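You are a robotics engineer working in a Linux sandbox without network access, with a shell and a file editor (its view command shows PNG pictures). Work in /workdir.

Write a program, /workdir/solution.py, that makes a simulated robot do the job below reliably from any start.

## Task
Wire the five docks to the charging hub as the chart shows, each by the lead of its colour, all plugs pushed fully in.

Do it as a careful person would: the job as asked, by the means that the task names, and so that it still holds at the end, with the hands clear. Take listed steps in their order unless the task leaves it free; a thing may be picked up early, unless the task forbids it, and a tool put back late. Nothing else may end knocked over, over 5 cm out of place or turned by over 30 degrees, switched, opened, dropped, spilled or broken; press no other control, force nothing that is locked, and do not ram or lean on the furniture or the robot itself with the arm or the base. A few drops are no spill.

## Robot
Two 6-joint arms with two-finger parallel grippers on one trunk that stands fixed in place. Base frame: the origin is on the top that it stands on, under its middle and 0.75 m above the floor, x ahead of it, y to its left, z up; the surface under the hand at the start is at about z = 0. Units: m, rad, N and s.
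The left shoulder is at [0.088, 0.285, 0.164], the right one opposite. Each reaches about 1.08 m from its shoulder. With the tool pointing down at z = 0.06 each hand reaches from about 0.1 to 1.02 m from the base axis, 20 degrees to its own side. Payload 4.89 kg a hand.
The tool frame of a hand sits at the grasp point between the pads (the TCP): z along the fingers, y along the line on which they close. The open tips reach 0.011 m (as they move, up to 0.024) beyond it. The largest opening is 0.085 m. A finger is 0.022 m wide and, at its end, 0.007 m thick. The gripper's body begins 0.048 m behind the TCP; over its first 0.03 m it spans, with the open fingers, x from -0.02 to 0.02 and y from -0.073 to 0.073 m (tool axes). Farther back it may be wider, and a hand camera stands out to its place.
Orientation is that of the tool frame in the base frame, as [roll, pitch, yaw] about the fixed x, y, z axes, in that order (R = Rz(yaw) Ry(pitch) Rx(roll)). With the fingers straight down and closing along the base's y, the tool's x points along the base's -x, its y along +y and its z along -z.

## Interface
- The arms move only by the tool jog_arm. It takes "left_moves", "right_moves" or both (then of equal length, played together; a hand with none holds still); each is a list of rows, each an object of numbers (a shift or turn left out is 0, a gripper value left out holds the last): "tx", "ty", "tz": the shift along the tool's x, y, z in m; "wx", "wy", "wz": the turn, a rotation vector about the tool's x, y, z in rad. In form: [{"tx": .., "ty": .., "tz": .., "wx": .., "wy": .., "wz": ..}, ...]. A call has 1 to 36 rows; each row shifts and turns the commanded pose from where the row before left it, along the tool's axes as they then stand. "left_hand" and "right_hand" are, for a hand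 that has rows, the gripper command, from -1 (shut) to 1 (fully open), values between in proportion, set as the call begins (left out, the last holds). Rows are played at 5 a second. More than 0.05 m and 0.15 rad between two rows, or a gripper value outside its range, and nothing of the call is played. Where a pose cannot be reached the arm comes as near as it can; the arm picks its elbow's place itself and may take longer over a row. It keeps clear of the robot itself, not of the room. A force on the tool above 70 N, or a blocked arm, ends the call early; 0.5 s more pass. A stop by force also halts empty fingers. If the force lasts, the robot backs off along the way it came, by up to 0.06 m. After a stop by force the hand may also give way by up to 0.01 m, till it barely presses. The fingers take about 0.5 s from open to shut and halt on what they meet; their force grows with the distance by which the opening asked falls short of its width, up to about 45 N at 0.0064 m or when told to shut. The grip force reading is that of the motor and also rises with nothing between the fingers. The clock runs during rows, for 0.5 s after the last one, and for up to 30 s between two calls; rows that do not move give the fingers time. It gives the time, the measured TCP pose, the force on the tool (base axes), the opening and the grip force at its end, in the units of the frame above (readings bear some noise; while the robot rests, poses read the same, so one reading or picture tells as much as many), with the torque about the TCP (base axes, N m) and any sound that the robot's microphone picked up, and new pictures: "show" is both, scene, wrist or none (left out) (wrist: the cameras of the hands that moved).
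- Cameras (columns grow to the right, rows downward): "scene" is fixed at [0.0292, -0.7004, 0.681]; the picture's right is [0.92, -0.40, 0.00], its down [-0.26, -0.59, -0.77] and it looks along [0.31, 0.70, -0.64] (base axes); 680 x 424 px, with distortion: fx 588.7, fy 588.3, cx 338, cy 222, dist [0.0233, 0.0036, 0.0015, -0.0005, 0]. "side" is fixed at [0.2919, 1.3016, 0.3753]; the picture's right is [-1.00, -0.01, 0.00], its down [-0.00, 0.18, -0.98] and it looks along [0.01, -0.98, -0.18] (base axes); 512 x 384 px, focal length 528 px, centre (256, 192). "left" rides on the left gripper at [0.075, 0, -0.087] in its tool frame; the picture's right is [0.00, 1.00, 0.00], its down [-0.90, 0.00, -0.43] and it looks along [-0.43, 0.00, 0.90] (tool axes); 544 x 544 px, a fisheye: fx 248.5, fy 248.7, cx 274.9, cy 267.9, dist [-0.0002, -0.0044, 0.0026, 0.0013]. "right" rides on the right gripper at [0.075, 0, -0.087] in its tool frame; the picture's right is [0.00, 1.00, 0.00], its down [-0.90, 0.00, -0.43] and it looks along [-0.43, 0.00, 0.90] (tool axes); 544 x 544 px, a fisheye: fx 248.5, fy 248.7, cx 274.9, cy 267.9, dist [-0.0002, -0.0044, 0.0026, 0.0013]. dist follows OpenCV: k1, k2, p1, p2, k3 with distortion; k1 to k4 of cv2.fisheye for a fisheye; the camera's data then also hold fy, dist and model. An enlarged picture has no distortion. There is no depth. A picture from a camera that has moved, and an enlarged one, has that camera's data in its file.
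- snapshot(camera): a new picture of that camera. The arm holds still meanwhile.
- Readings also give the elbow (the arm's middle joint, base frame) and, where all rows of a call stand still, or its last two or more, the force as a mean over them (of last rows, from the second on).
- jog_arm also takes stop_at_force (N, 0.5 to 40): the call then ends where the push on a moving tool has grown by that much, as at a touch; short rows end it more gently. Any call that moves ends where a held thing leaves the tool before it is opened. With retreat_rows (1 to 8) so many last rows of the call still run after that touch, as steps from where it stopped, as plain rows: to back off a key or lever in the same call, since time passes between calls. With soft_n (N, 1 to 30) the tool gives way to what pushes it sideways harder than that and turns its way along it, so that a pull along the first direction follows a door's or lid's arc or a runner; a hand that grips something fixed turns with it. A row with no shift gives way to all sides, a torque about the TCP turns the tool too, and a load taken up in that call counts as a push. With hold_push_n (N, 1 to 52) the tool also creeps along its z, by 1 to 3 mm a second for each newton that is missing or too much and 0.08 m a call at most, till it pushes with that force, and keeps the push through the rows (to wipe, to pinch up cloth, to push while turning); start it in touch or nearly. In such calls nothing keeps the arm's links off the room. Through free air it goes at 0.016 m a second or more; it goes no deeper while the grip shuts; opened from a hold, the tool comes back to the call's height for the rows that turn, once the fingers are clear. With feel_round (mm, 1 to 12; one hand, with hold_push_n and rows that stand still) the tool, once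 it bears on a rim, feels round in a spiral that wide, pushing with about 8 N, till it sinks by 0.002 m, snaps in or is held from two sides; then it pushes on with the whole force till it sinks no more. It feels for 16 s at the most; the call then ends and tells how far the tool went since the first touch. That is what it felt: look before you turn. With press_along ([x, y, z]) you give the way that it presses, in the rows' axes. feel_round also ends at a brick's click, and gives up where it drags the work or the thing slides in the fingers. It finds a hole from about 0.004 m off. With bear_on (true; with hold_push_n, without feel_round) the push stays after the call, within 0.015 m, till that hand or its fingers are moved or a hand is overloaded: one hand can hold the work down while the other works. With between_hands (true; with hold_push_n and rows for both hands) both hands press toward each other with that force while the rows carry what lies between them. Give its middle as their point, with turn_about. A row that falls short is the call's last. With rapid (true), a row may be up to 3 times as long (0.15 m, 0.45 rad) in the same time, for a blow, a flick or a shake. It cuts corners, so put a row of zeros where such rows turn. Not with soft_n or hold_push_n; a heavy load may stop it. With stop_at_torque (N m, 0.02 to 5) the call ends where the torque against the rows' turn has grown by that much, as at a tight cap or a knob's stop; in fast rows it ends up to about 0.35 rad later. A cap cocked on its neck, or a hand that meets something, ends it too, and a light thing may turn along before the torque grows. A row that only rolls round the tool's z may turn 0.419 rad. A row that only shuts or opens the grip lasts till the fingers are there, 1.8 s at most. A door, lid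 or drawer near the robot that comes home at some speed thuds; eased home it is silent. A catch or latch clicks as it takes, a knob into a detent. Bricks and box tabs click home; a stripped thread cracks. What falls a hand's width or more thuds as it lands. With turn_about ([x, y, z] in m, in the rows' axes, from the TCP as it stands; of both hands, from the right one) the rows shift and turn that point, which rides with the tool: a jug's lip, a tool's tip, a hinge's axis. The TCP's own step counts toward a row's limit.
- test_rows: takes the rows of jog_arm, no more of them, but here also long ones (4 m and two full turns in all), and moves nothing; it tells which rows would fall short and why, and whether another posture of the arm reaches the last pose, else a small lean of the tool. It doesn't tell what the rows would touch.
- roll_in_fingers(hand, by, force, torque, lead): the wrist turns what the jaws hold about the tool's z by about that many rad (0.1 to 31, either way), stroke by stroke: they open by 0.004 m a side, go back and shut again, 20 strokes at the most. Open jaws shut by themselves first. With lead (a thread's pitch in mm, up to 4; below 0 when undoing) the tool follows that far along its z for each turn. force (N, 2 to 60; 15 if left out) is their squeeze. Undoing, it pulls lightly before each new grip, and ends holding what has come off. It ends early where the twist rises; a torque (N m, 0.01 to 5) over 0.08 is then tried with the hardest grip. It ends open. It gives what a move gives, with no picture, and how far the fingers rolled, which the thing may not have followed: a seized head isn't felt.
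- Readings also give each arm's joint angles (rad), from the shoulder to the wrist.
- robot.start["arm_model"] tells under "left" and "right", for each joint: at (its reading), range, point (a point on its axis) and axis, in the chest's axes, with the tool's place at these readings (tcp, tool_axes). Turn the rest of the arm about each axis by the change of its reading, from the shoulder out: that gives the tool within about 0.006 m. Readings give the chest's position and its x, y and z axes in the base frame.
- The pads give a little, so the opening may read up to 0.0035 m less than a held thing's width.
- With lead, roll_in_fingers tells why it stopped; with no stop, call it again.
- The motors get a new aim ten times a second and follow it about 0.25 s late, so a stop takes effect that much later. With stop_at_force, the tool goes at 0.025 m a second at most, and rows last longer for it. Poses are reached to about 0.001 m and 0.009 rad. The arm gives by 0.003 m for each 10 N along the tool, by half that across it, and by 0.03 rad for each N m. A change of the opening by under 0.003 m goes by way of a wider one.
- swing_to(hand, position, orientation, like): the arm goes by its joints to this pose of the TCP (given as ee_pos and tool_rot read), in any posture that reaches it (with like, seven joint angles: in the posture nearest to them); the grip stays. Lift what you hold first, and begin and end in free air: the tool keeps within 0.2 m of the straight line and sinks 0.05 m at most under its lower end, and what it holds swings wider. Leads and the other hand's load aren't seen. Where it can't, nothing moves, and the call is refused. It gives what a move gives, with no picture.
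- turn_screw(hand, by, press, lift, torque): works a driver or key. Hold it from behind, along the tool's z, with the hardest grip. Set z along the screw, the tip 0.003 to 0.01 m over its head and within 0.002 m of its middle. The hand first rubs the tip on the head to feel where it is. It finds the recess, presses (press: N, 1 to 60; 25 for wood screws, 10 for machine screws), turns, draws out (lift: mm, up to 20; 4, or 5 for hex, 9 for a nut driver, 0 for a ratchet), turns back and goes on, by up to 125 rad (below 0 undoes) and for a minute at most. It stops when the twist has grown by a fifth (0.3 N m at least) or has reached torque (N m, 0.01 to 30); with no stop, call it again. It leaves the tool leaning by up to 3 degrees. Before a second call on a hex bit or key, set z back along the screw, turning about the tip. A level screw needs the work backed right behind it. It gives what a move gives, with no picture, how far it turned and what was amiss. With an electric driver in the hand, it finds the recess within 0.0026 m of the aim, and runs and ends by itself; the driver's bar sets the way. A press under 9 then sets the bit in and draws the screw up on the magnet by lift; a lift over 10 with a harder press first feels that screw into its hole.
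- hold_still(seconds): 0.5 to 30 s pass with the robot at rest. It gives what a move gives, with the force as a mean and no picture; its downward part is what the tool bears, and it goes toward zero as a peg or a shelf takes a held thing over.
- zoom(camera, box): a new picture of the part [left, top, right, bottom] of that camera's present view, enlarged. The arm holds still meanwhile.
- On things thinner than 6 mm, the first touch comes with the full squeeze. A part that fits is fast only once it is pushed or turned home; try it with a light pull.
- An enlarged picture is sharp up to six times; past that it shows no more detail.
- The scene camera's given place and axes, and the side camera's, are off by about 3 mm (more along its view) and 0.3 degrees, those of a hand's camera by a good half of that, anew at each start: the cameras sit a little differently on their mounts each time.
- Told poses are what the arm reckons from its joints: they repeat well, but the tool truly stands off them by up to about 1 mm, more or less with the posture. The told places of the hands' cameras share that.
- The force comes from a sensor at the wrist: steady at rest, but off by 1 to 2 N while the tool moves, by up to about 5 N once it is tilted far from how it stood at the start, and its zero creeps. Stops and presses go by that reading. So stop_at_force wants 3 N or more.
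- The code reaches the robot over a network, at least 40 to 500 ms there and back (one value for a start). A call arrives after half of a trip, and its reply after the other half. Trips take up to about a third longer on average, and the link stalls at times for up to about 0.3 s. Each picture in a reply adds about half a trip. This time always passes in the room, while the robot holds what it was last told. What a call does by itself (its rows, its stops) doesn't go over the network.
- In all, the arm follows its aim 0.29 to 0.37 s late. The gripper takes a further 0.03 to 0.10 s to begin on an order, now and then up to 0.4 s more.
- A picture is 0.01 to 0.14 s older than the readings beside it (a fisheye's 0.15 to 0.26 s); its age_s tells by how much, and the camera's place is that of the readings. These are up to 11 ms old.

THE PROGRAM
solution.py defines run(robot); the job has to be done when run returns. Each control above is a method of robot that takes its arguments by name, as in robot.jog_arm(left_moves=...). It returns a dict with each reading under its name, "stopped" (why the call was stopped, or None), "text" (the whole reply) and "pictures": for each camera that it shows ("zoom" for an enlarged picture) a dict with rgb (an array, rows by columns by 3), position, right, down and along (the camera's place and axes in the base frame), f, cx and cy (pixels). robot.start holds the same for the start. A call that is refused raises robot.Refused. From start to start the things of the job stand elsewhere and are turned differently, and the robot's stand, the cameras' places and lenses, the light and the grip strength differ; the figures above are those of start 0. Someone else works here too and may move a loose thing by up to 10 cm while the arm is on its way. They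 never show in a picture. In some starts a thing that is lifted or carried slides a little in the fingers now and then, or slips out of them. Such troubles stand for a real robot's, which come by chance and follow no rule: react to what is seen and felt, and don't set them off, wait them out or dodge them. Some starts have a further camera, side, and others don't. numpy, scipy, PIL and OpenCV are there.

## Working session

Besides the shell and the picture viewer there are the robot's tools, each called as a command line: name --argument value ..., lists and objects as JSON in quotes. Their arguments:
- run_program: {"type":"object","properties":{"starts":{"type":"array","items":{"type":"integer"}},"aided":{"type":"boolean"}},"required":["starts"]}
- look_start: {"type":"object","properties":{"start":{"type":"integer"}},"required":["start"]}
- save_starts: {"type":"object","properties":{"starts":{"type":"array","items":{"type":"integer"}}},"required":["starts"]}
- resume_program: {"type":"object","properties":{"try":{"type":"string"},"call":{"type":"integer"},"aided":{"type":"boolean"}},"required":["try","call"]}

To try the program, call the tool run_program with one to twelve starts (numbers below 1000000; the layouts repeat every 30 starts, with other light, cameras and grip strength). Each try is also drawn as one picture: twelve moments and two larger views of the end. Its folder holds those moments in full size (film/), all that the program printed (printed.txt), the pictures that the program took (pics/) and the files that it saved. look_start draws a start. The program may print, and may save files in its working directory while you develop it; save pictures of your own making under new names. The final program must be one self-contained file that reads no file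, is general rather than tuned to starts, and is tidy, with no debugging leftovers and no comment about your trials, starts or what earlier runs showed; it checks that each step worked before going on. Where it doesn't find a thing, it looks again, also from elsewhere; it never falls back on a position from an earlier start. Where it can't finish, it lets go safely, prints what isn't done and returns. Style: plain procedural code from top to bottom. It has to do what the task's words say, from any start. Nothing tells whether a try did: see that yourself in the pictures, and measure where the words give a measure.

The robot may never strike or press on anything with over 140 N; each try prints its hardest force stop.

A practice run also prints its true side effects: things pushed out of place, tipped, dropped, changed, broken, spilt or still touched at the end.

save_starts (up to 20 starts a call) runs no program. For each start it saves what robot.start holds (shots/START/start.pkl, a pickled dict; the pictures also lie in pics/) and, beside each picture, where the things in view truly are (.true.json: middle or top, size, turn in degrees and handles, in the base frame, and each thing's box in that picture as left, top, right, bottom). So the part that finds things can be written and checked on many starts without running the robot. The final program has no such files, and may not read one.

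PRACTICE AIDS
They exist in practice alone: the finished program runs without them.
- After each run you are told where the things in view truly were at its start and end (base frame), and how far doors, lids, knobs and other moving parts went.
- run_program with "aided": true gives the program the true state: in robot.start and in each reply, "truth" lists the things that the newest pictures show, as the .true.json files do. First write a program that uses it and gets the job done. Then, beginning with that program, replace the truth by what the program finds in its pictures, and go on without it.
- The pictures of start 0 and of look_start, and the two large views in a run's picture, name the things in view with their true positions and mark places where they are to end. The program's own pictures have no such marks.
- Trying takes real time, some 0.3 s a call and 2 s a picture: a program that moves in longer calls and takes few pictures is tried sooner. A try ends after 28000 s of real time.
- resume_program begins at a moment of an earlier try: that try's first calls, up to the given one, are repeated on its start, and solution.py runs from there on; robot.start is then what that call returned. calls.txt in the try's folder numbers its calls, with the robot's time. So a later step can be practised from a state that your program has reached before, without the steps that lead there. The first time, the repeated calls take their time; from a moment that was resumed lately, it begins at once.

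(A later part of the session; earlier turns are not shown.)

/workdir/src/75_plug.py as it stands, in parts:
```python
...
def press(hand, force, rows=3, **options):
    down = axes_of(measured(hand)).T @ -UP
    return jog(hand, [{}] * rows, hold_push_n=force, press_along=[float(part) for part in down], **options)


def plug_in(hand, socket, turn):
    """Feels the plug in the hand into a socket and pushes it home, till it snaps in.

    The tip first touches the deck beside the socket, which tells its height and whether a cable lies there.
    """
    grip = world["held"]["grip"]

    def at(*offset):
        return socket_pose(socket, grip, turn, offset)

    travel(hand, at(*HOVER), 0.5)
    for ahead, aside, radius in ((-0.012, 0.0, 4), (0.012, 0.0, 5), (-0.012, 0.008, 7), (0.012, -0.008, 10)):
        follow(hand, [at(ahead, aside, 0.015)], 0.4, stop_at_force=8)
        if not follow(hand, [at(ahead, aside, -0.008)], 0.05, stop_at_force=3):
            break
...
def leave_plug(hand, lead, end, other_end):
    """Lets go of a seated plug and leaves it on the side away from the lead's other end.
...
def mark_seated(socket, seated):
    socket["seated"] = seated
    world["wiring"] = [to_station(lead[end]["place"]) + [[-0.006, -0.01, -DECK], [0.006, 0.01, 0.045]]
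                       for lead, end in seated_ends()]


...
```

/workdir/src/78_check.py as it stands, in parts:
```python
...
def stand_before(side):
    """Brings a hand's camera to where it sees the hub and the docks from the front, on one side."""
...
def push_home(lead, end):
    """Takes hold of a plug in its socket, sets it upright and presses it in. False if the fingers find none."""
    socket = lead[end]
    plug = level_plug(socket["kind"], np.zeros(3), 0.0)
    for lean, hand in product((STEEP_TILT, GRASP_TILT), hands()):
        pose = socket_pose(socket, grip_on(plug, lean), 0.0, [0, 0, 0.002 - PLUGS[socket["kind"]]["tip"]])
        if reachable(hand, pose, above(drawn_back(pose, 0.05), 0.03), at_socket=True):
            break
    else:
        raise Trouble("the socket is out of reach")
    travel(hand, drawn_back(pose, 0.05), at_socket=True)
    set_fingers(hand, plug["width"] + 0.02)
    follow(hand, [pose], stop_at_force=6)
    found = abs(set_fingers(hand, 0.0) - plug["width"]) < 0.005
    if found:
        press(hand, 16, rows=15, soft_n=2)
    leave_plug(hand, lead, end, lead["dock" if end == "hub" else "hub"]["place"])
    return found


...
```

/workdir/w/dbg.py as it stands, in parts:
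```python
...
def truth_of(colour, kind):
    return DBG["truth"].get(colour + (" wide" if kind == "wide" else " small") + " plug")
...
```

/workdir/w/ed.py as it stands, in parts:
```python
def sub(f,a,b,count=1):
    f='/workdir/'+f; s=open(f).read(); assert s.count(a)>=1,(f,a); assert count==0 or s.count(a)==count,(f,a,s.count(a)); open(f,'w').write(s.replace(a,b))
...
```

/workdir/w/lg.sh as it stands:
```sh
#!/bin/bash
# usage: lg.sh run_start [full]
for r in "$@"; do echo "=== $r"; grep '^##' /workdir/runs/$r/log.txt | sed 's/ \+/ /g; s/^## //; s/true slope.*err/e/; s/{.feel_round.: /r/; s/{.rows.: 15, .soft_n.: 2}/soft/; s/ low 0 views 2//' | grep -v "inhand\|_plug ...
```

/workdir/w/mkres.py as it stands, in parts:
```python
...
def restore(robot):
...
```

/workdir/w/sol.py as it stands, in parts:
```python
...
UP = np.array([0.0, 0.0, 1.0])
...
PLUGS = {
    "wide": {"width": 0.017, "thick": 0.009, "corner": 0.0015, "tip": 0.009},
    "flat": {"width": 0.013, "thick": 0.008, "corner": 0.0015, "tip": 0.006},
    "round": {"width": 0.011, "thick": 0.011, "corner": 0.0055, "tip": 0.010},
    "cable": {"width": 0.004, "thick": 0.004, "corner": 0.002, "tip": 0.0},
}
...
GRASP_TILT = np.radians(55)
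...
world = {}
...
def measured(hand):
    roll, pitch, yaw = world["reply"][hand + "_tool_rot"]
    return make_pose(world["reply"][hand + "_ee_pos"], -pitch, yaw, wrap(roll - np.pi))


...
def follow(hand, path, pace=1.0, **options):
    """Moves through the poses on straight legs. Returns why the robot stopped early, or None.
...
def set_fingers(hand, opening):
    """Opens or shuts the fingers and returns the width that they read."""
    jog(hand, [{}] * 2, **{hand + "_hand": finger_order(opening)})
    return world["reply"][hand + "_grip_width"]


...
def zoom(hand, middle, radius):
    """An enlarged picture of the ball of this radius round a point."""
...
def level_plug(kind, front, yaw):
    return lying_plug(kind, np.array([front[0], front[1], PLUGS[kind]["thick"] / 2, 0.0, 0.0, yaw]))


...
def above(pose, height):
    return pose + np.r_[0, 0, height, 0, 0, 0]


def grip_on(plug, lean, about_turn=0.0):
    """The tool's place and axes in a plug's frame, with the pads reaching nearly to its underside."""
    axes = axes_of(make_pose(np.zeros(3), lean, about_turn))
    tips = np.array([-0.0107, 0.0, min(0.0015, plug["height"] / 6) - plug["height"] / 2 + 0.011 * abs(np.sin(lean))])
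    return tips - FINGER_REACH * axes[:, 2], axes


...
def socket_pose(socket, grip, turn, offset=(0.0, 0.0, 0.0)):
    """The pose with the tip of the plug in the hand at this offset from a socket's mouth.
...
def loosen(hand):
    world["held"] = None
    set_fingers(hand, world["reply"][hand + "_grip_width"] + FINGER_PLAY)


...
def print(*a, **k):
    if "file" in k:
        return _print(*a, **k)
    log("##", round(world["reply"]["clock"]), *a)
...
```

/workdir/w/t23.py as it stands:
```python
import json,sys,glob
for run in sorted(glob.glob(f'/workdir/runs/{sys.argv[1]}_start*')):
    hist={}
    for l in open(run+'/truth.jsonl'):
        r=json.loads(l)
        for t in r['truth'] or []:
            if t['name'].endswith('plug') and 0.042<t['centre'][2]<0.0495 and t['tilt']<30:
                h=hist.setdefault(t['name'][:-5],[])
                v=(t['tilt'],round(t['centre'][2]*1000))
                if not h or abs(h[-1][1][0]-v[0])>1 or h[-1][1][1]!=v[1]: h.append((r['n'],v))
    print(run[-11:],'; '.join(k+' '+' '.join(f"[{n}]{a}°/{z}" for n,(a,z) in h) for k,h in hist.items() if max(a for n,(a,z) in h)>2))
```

```bash
cd /workdir && w/lg.sh 020_start45; grep -v "zoom" runs/020_start45/log.txt | cut -c1-260 | sed -n 1,70p; python3 w/t23.py 020
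```

```text
=== 020_start45
1167 check set()
stands False wide [0. 0.] 0.6 0.118
stands True flat [ 0.11 -0.27] 0.55 0.03
stands False flat [0.11 0.27] 0.52 0.274
1177 the yellow plug does not stand well in the hub
1213 pushed True set()
1213 the red plug does not stand well in the dock
1255 pushed True set()
stands False wide [0. 0.] 0.73 0.042
stands False flat [ 0.11 -0.27] 0.55 0.049
stands False flat [ 0.11 -0. ] 0.79 0.037
1266 the yellow plug does not stand well in the hub
1302 pushed True set()
1302 the white plug does not stand well in the dock
1344 pushed True set()
1344 the green plug does not stand well in the dock
1373 pushed True set()
stands False flat [ 0.11 -0.27] 0.52 0.037
1383 doubts [('white', 'dock')] []
  [1] pic1 snapshot {'camera': 'left'}
  [2] pic2 snapshot {'camera': 'right'}
## 1167 check set()
  [3] t=1170.7 left n=9 [0.2301 0.1202 0.1979] [ -0.  -31.4 179.9] F=[0.9, -0.2, 1.6] w=0.085  
  [14] t=1177.2 left n=7 [ 0.2305 -0.1199  0.1979] [ -0.1 -31.8 179.9] F=[1.3, -0.5, 1.3] w=0.085  
##    stands False wide [0. 0.] 0.6 0.118
##    stands True flat [ 0.11 -0.27] 0.55 0.03
##    stands False flat [0.11 0.27] 0.52 0.274
## 1177 the yellow plug does not stand well in the hub
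  [25] t=1187.8 left n=7 [0.233  0.0012 0.109 ] [  0.1 -27.  179.8] F=[1.4, 0.0, 1.3] w=0.085  
  [26] t=1189.3 left n=2 [0.233  0.0012 0.109 ] [  0.1 -26.9 179.8] F=[1.1, -0.1, 1.5] w=0.0371 {'left_hand': -0.12941176470588234} 
  [27] t=1192.6 left n=4 [0.2556 0.0001 0.0636] [   0.   -26.9 -179.8] F=[1.0, 0.1, 1.5] w=0.0371 {'stop_at_force': 6} 
  [28] t=1194.3 left n=2 [0.2557 0.     0.0639] [   0.1  -27.  -179.7] F=[1.1, -0.7, 2.3] w=0.0172 {'left_hand': -1.0} 
  [29] t=1198.2 left n=15 [0.255  0.0002 0.0628] [   0.5  -28.  -179.7] F=[-1.8, -0.6, 16.5] w=0.0172 {'hold_push_n': 16, 'soft_n': 2} 
  [30] t=1200.2 left n=2 [0.2549 0.0003 0.0628] [   0.6  -28.1 -179.7] F=[0.9, 0.3, 1.3] w=0.0277 {'left_hand': -0.3364705882352942} 
  [31] t=1204.3 left n=4 [0.2236 0.0009 0.1191] [  -0.1  -27.3 -180. ] F=[0.9, -0.2, 1.3] w=0.0277 {'stop_at_force': 6} 
  [32] t=1213.3 left n=7 [0.2232 0.0912 0.25  ] [  -0.1  -27.3 -180. ] F=[0.6, 0.1, 0.5] w=0.0277 {'stop_at_force': 4} 
## 1213    pushed True set()
## 1213 the red plug does not stand well in the dock
  [33] t=1220.1 left n=29 [-0.0419  0.6701  0.6588] [  0.1  -0.  -37.8] F=[0.9, 0.9, -0.3] w=0.0277  
  [34] t=1228.3 right n=36 [0.3441 0.2701 0.109 ] [   0.2  -27.3 -179.8] F=[-0.9, -0.9, 0.0] w=0.085  
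  [35] t=1229.6 right n=2 [0.3447 0.2702 0.1089] [   0.2  -27.2 -179.8] F=[-0.9, -0.9, -0.2] w=0.085  
  [36] t=1231.3 right n=2 [0.3447 0.2702 0.1089] [   0.2  -27.2 -179.8] F=[-0.8, -0.9, -0.2] w=0.0335 {'right_hand': -0.22352941176470587} 
  [37] t=1234.4 right n=4 [0.3657 0.2704 0.0695] [ -0.3 -26.9 179.5] F=[0.2, -1.2, -0.8] w=0.0335 {'stop_at_force': 6} ["stopped in row 3 (right hand): the force on the tool changed by as much as was asked; the commanded pose now lies on the row's line, as far
  [38] t=1235.9 right n=2 [0.3657 0.27   0.0703] [ -0.2 -27.  179.5] F=[-0.5, -1.7, 0.9] w=0.0133 {'right_hand': -1.0} 
  [39] t=1239.8 right n=15 [0.3639 0.2694 0.0665] [ -0.9 -29.2 179.7] F=[-0.8, 0.3, 15.8] w=0.0133 {'hold_push_n': 16, 'soft_n': 2} 
  [40] t=1241.7 right n=2 [0.3639 0.2694 0.0665] [ -0.9 -29.2 179.8] F=[-0.1, -1.0, -1.2] w=0.025 {'right_hand': -0.42823529411764716} 
  [41] t=1244.8 right n=3 [0.343  0.2673 0.097 ] [ -0.4 -28.5 180. ] F=[-0.2, -1.3, -0.8] w=0.025 {'stop_at_force': 6} 
  [42] t=1254.7 right n=8 [0.3442 0.3572 0.2502] [-14.9 -28.1 179.8] F=[-1.2, -0.9, -1.3] w=0.025 {'stop_at_force': 4} 
## 1255    pushed True set()
  [43] t=1257.2 right n=8 [0.2319 0.1218 0.1963] [  0.1 -31.6 179.7] F=[-0.1, -1.3, -1.2] w=0.025  
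  [44] t=1258.9 right n=2 [0.2319 0.1218 0.1962] [  0.1 -31.6 179.7] F=[-0.3, -1.7, -0.9] w=0.085 {'right_hand': 1.0} 
  [55] t=1265.6 right n=8 [ 0.232  -0.1187  0.1964] [  0.1 -31.4 180. ] F=[-0.3, -1.4, -0.8] w=0.085  
##    stands False wide [0. 0.] 0.73 0.042
##    stands False flat [ 0.11 -0.27] 0.55 0.049
##    stands False flat [ 0.11 -0.  ] 0.79 0.037
## 1266 the yellow plug does not stand well in the hub
  [66] t=1276.0 right n=7 [0.233  0.0009 0.109 ] [ -0.4 -27.  179.7] F=[-1.0, -0.9, -0.3] w=0.085  
  [67] t=1277.7 right n=2 [0.233  0.0008 0.109 ] [ -0.4 -27.  179.7] F=[-0.9, -0.8, -0.2] w=0.0371 {'right_hand': -0.12941176470588234} 
  [68] t=1281.1 right n=4 [ 0.2555 -0.0002  0.0635] [  0.2 -26.9 180. ] F=[-0.5, -1.5, -0.6] w=0.0371 {'stop_at_force': 6} 
  [69] t=1282.8 right n=2 [0.2556 0.0001 0.0638] [   0.1  -27.  -180. ] F=[-0.4, -0.1, -0.2] w=0.0172 {'right_hand': -1.0} 
  [70] t=1286.7 right n=15 [0.2539 0.0001 0.0568] [ -0.1 -29.  179.6] F=[-1.3, -1.4, 17.2] w=0.0172 {'hold_push_n': 16, 'soft_n': 2} 
  [71] t=1288.6 right n=2 [ 0.2537 -0.0001  0.0567] [ -0.2 -29.2 179.5] F=[-0.5, -1.0, -0.1] w=0.0289 {'right_hand': -0.3364705882352942} 
  [72] t=1292.7 right n=4 [ 0.2208 -0.0001  0.1121] [  0.2 -28.1 179.8] F=[-0.7, -0.9, -1.0] w=0.0289 {'stop_at_force': 6} 
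  [73] t=1301.9 right n=8 [0.2216 0.0903 0.2499] [  0.2 -28.1 179.8] F=[-1.2, -1.3, -1.0] w=0.0289 {'stop_at_force': 4} 
## 1302    pushed True set()
## 1302 the white plug does not stand well in the dock
  [74] t=1309.2 right n=32 [-0.0444 -0.6669  0.6636] [-0.5 -0.1 37.9] F=[0.6, -1.3, -0.3] w=0.0289  
  [75] t=1317.3 left n=36 [ 0.3453 -0.2701  0.1082] [   0.   -27.  -179.9] F=[0.9, 0.4, 1.5] w=0.0277  
  [76] t=1318.7 left n=2 [ 0.3457 -0.2699  0.1082] [   0.1  -26.9 -179.9] F=[0.9, 0.5, 1.5] w=0.0277  
  [77] t=1320.2 left n=2 [ 0.3457 -0.2699  0.1081] [   0.1  -26.9 -179.9] F=[1.2, 0.5, 1.3] w=0.0328 {'left_hand': -0.22352941176470587} 
  [78] t=1323.4 left n=4 [ 0.3677 -0.2701  0.0635] [   0.1  -26.9 -179.9] F=[0.8, -0.4, 0.7] w=0.0328 {'stop_at_force': 6} 
  [79] t=1324.9 left n=2 [ 0.3676 -0.2701  0.0636] [  0.1 -26.9 179.6] F=[0.9, 0.0, 1.4] w=0.0129 {'left_hand': -1.0} 
  [80] t=1328.8 left n=15 [ 0.3668 -0.2705  0.063 ] [ -0.2 -28.6 179.7] F=[-1.1, 0.9, 16.0] w=0.0129 {'hold_push_n': 16, 'soft_n': 2} 
  [81] t=1330.8 left n=2 [ 0.3667 -0.2704  0.063 ] [ -0.2 -28.6 179.6] F=[1.1, -0.3, 1.5] w=0.0238 {'left_hand': -0.4376470588235295} 
  [82] t=1333.9 left n=3 [ 0.3464 -0.2696  0.0947] [ -0.2 -28.6 179.6] F=[0.9, 0.3, 1.0] w=0.0238 {'stop_at_force': 6} 
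  [83] t=1343.8 left n=8 [ 0.3472 -0.3601  0.2493] [ 13.6 -28.3 179.6] F=[1.2, -0.8, 0.0] w=0.0238 {'stop_at_force': 4} 
## 1344    pushed True set()
## 1344 the green plug does not stand well in the dock
  [84] t=1347.2 left n=12 [ 0.3444 -0.0004  0.1072] [   0.2  -27.1 -179.9] F=[1.0, 0.0, 0.6] w=0.0238  
  [85] t=1348.7 left n=2 [ 0.3445 -0.0004  0.1072] [   0.2  -27.1 -179.9] F=[1.0, -0.2, 0.8] w=0.0328 {'left_hand': -0.22352941176470587} 
  [86] t=1352.0 left n=4 [0.3674 0.0004 0.0635] [   0.2  -27.1 -179.9] F=[0.5, 0.1, 1.0] w=0.0328 {'stop_at_force': 6} 
  [87] t=1353.9 left n=2 [0.3673 0.0004 0.0663] [   0.2  -27.3 -179.9] F=[0.0, 0.4, 7.0] w=0.0133 {'left_hand': -1.0} 
  [88] t=1357.8 left n=15 [ 0.3671 -0.0004  0.0644] [   0.1  -27.6 -179.9] F=[0.1, -0.4, 16.1] w=0.0133 {'hold_push_n': 16, 'soft_n': 2} 
  [89] t=1359.7 left n=2 [ 0.3671 -0.0004  0.0644] [   0.1  -27.6 -179.9] F=[0.6, 0.3, 1.0] w=0.025 {'left_hand': -0.42823529411764716} 
  [90] t=1362.8 left n=3 [0.3465 0.0003 0.0984] [  0.  -27.1 180. ] F=[0.7, -0.4, 0.5] w=0.025 {'stop_at_force': 6} 
  [91] t=1372.6 left n=8 [0.347  0.0904 0.2504] [ -0.4 -27.2 179.8] F=[0.7, 0.1, 0.5] w=0.025 {'stop_at_force': 4} 
## 1373    pushed True set()
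  [92] t=1374.5 left n=5 [0.2303 0.1209 0.1987] [  0.2 -31.6 180. ] F=[0.8, 0.0, 1.2] w=0.025  
  [93] t=1376.2 left n=2 [0.2303 0.1208 0.1987] [   0.2  -31.5 -180. ] F=[0.5, 0.3, 0.8] w=0.085 {'left_hand': 1.0} 
020_start45 red small [1]21°/46 [45]0°/45; green small [1]5°/46 [94]1°/45; yellow wide [1]19°/49 [94]3°/44
```

```bash
cd /workdir && cat runs/01[278]_*/log.txt | grep '^##.*press.*snap' | python3 -c "
import sys,re,numpy as np
D={}
for l in sys.stdin:
    m=re.search(r'\[ *(-?[\d.]+) +(-?[\d.]+) +(-?[\d.]+) *\]',l); k=re.search(r'press (\w+)',l).group(1)
    x,y,z=map(float,m.groups()); D.setdefault(k,[]).append((x,y,z+{'wide':9,'flat':6,'round':10}[k]))
for k,v in D.items():
    v=np.array(v); n=np.linalg.norm(v,axis=1); print(k,len(v),v.mean(0).round(1),v.std(0).round(1),np.percentile(n,[50,75,90,100]).round(1))
"
```

```text
wide 49 [-1.  -0.1  0.8] [0.5 0.6 1. ] [1.6 1.9 2.5 4. ]
round 20 [-0.7  0.  -0.8] [0.6 0.4 1.4] [1.2 1.6 2.9 4.5]
flat 27 [-1.3  0.  -1.1] [1.3 0.8 1.2] [1.8 2.8 3.7 7. ]
```

```bash
cd /workdir && cat w/ed.py && python3 - <<'EOF'
import sys; sys.path.insert(0,'w')
from ed import *
sub('src/75_plug.py','''def plug_in(hand, socket, turn):''','''def press_home(hand, socket, pose):
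    """Takes hold of the plug in a socket, with the hand at a pose, and presses it in. False if the fingers find none."""
    follow(hand, [pose], stop_at_force=6)
    found = 0.005 < set_fingers(hand, 0.0) < PLUGS[socket["kind"]]["width"] + 0.005
    if found:
        press(hand, 16, rows=15, soft_n=2)
    return found


def plug_in(hand, socket, turn):''')
sub('src/75_plug.py','''    plug_in(hand, socket, turn)
    mark_seated(socket, True)
''','''    plug_in(hand, socket, turn)
    mark_seated(socket, True)
    home = socket_pose(socket, world["held"]["grip"], turn, -PLUGS[socket["kind"]]["tip"] * UP)
    if np.linalg.norm((measured(hand) - home)[:3]) > 0.003:
        loosen(hand)
        press_home(hand, socket, above(home, 0.001))
''')
sub('src/78_check.py','''    follow(hand, [pose], stop_at_force=6)
    found = abs(set_fingers(hand, 0.0) - plug["width"]) < 0.005
    if found:
        press(hand, 16, rows=15, soft_n=2)
    leave_plug''','''    found = press_home(hand, socket, pose)
    leave_plug''')
EOF
python3 w/mkres.py 018_start86 && cat > w/x_home.py <<'EOF'
CAP = 3000
def tr(hand, lead):
    zoom(hand, lead["dock"]["place"] + 0.012 * UP, 0.035)
    print(truth_of(lead["colour"], lead["dock"]["kind"]))
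def run(robot):
    restore(robot)
    hand = "left"; lead = next(l for l in world["leads"] if l["colour"] == "white"); socket = lead["dock"]
    tr(hand, lead)
    grip = grip_on(level_plug("flat", np.zeros(3), 0.0), GRASP_TILT)
    home = socket_pose(socket, grip, 0.0, -PLUGS[socket["kind"]]["tip"] * UP)
    print((measured(hand) - home))
    loosen(hand); tr(hand, lead)
    press_home(hand, socket, above(home, 0.001)); tr(hand, lead)
    print((measured(hand) - home))
    leave_plug(hand, lead, "dock", lead["hub"]["place"])
    stand_before(-1); tr(hand, lead)
EOF
./build.sh w/dbg.py w/res.py w/x_home.py
```

```text
def sub(f,a,b,count=1):
    f='/workdir/'+f; s=open(f).read(); assert s.count(a)>=1,(f,a); assert count==0 or s.count(a)==count,(f,a,s.count(a)); open(f,'w').write(s.replace(a,b))
def between(f,a,b,new):
    f='/workdir/'+f; s=open(f).read(); i=s.index(a); j=s.index(b,i) if b else len(s); open(f,'w').write(s[:i]+new+s[j:])
1840 solution.py
```

resume_program --try "018_start86" --call 269 --aided true

```text
start 86: the program ran to its end; ended at 683 s after 15 calls; force stops 0; side effects: none; picture: runs/021_start86/film.png
truly, at the start (base frame, m): red charging lead middle [0.066, 0.117, 0.002]; red wide plug middle [0.095, 0.016, 0.005], turned -152.0 degrees; red small plug middle [0.133, 0.038, 0.004], turned -152.0 degrees; blue charging lead middle [0.242, 0.107, 0.002]; blue wide plug middle [0.193, 0.014, 0.005], turned 165.0 degrees; blue small plug middle [0.236, 0.002, 0.006], turned 164.0 degrees; green charging lead middle [0.159, -0.265, 0.002]; green wide plug middle [0.102, -0.176, 0.005], turned 20.0 degrees; green small plug middle [0.144, -0.162, 0.004], turned 20.0 degrees; yellow charging lead middle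 [0.367, 0.217, 0.002]; yellow wide plug middle [0.323, 0.122, 0.005], turned 167.0 degrees; yellow small plug middle [0.365, 0.112, 0.006], turned 167.0 degrees; white charging lead middle [0.28, -0.395, 0.002]; white wide plug middle [0.311, -0.294, 0.005], turned -29.0 degrees; white small plug middle [0.349, -0.317, 0.004], turned -29.0 degrees; docked phone middle [0.498, 0.17, 0.105], turned -90.0 degrees
truly, at the end (base frame, m): red charging lead middle [0.066, 0.117, 0.002]; red wide plug middle [0.095, 0.016, 0.005], turned -152.0 degrees; red small plug middle [0.133, 0.038, 0.004], turned -152.0 degrees; blue charging lead middle [0.425, -0.003, 0.066]; blue wide plug middle [0.324, -0.02, 0.044], turned 90.0 degrees; blue small plug middle [0.436, 0.035, 0.043], turned 116.0 degrees; green charging lead middle [0.38, -0.124, 0.06]; green wide plug middle [0.324, -0.14, 0.044], turned 90.0 degrees; green small plug middle [0.436, -0.1, 0.045], turned 87.0 degrees; yellow charging lead middle [0.424, -0.137, 0.065]; yellow wide plug middle [0.324, -0.1, 0.044], turned 91.0 degrees; yellow small plug middle [0.436, -0.235, 0.043], turned 105.0 degrees; white charging lead middle [0.413, -0.262, 0.065]; white wide plug middle [0.324, -0.18, 0.044], turned 90.0 degrees; white small plug middle [0.435, -0.37, 0.045], turned 91.0 degrees; docked torch middle [0.498, -0.235, 0.088], turned -90.0 degrees
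```

```bash
cd /workdir && cut -c1-260 runs/021_start86/log.txt
```

```text
  [1] pic1 snapshot {'camera': 'left'}
  [2] pic2 snapshot {'camera': 'right'}
  [3] pic3 zoom {'camera': 'left', 'box': [215, 260, 337, 382]}
## 656 {'name': 'white small plug', 'centre': [0.432, -0.371, 0.046], 'size': [0.013, 0.008, 0.042], 'yaw': 93.0, 'tilt': 12, 'foot_top_z': [0.024, 0.067]}
## 656 [-0.0055 -0.0017 -0.0045 -0.0066 -0.0351 -6.2724]
  [4] t=657.8 left n=2 [ 0.4097 -0.3711  0.0554] [  -0.4  -37.  -179.4] F=[0.0, 2.5, 0.9] w=0.024 {'left_hand': -0.4305882352941177} 
  [5] pic4 zoom {'camera': 'left', 'box': [215, 260, 337, 382]}
## 658 {'name': 'white small plug', 'centre': [0.435, -0.37, 0.046], 'size': [0.013, 0.008, 0.042], 'yaw': 92.0, 'tilt': 3, 'foot_top_z': [0.025, 0.067]}
  [6] t=659.3 left n=3 [ 0.4152 -0.3698  0.0609] [ -0.3 -35.1 180. ] F=[-0.4, 1.9, 0.8] w=0.024 {'stop_at_force': 6} 
  [7] t=660.6 left n=2 [ 0.4152 -0.3699  0.0609] [ -0.3 -35.1 180. ] F=[-0.5, 1.8, 1.1] w=0.0132 {'left_hand': -1.0} 
  [8] t=664.3 left n=15 [ 0.4142 -0.37    0.0589] [   0.9  -37.  -179.5] F=[-1.8, 1.2, 14.9] w=0.0132 {'hold_push_n': 16, 'soft_n': 2} 
  [9] pic5 zoom {'camera': 'left', 'box': [213, 250, 338, 376]}
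## 664 {'name': 'white small plug', 'centre': [0.435, -0.37, 0.045], 'size': [0.013, 0.008, 0.042], 'yaw': 91.0, 'tilt': 4, 'foot_top_z': [0.023, 0.066]}
## 664 [-0.001  -0.0006 -0.0011  0.0156 -0.0351 -6.2744]
  [10] t=666.1 left n=2 [ 0.4142 -0.37    0.059 ] [   0.9  -37.  -179.6] F=[-0.8, 2.0, 1.2] w=0.024 {'left_hand': -0.4305882352941177} 
  [11] t=669.0 left n=3 [ 0.3876 -0.3683  0.0864] [   0.3  -36.7 -179.9] F=[-0.6, 2.6, 0.7] w=0.024 {'stop_at_force': 6} 
  [12] t=679.1 left n=9 [ 0.3886 -0.4576  0.2502] [  28.9  -36.3 -180. ] F=[0.5, 1.1, 0.4] w=0.024 {'stop_at_force': 4} 
  [13] t=681.4 left n=8 [ 0.2836 -0.2202  0.1948] [  0.1 -31.7 180. ] F=[-0.2, 2.1, 1.3] w=0.024  
  [14] t=682.9 left n=2 [ 0.2836 -0.2202  0.1947] [  0.1 -31.7 180. ] F=[-0.2, 1.9, 0.6] w=0.0852 {'left_hand': 1.0} 
  [15] pic6 zoom {'camera': 'left', 'box': [121, 212, 211, 302]}
## 683 {'name': 'white small plug', 'centre': [0.435, -0.37, 0.045], 'size': [0.013, 0.008, 0.042], 'yaw': 91.0, 'tilt': 2, 'foot_top_z': [0.023, 0.066]}
```

```bash
cd /workdir && cat > w/t25.py <<'EOF'
import json,sys,glob,collections
C=collections.Counter()
for pat in sys.argv[1:]:
  for run in sorted(glob.glob(f'/workdir/runs/{pat}_start*')):
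    last={}
    for l in open(run+'/truth.jsonl'):
        r=json.loads(l)
        for t in r['truth'] or []:
            if t['name'].endswith('plug'): last[t['name']]=t
    for t in last.values():
        if 0.042<t['centre'][2]<0.0495: C[(t['size'][0],round(t['centre'][2]*1000),tuple(round(z*1000) for z in t['foot_top_z']),t['tilt'])]+=1
for k in sorted(C): print(k,C[k])
EOF
python3 w/t25.py 018 017 020
```

```text
(0.011, 43, (20, 67), 2) 1
(0.011, 43, (21, 66), 0) 8
(0.011, 43, (21, 66), 1) 9
(0.011, 44, (21, 67), 2) 2
(0.011, 44, (21, 67), 3) 2
(0.013, 45, (23, 66), 0) 2
(0.013, 45, (23, 66), 1) 3
(0.013, 45, (23, 66), 2) 5
(0.013, 45, (23, 66), 3) 2
(0.013, 45, (24, 66), 0) 4
(0.013, 45, (24, 66), 1) 6
(0.013, 45, (24, 67), 2) 1
(0.013, 45, (24, 67), 3) 1
(0.013, 45, (24, 67), 6) 1
(0.013, 46, (24, 68), 5) 1
(0.013, 46, (24, 68), 10) 1
(0.013, 46, (24, 69), 11) 1
(0.013, 46, (24, 69), 21) 1
(0.013, 46, (25, 67), 3) 1
(0.017, 44, (21, 66), 0) 14
(0.017, 44, (21, 66), 1) 19
(0.017, 44, (21, 66), 2) 1
(0.017, 44, (21, 66), 3) 1
(0.017, 44, (21, 67), 2) 9
(0.017, 44, (21, 67), 3) 4
(0.017, 44, (21, 67), 4) 1
(0.017, 45, (22, 67), 2) 1
(0.017, 49, (24, 73), 19) 1
```

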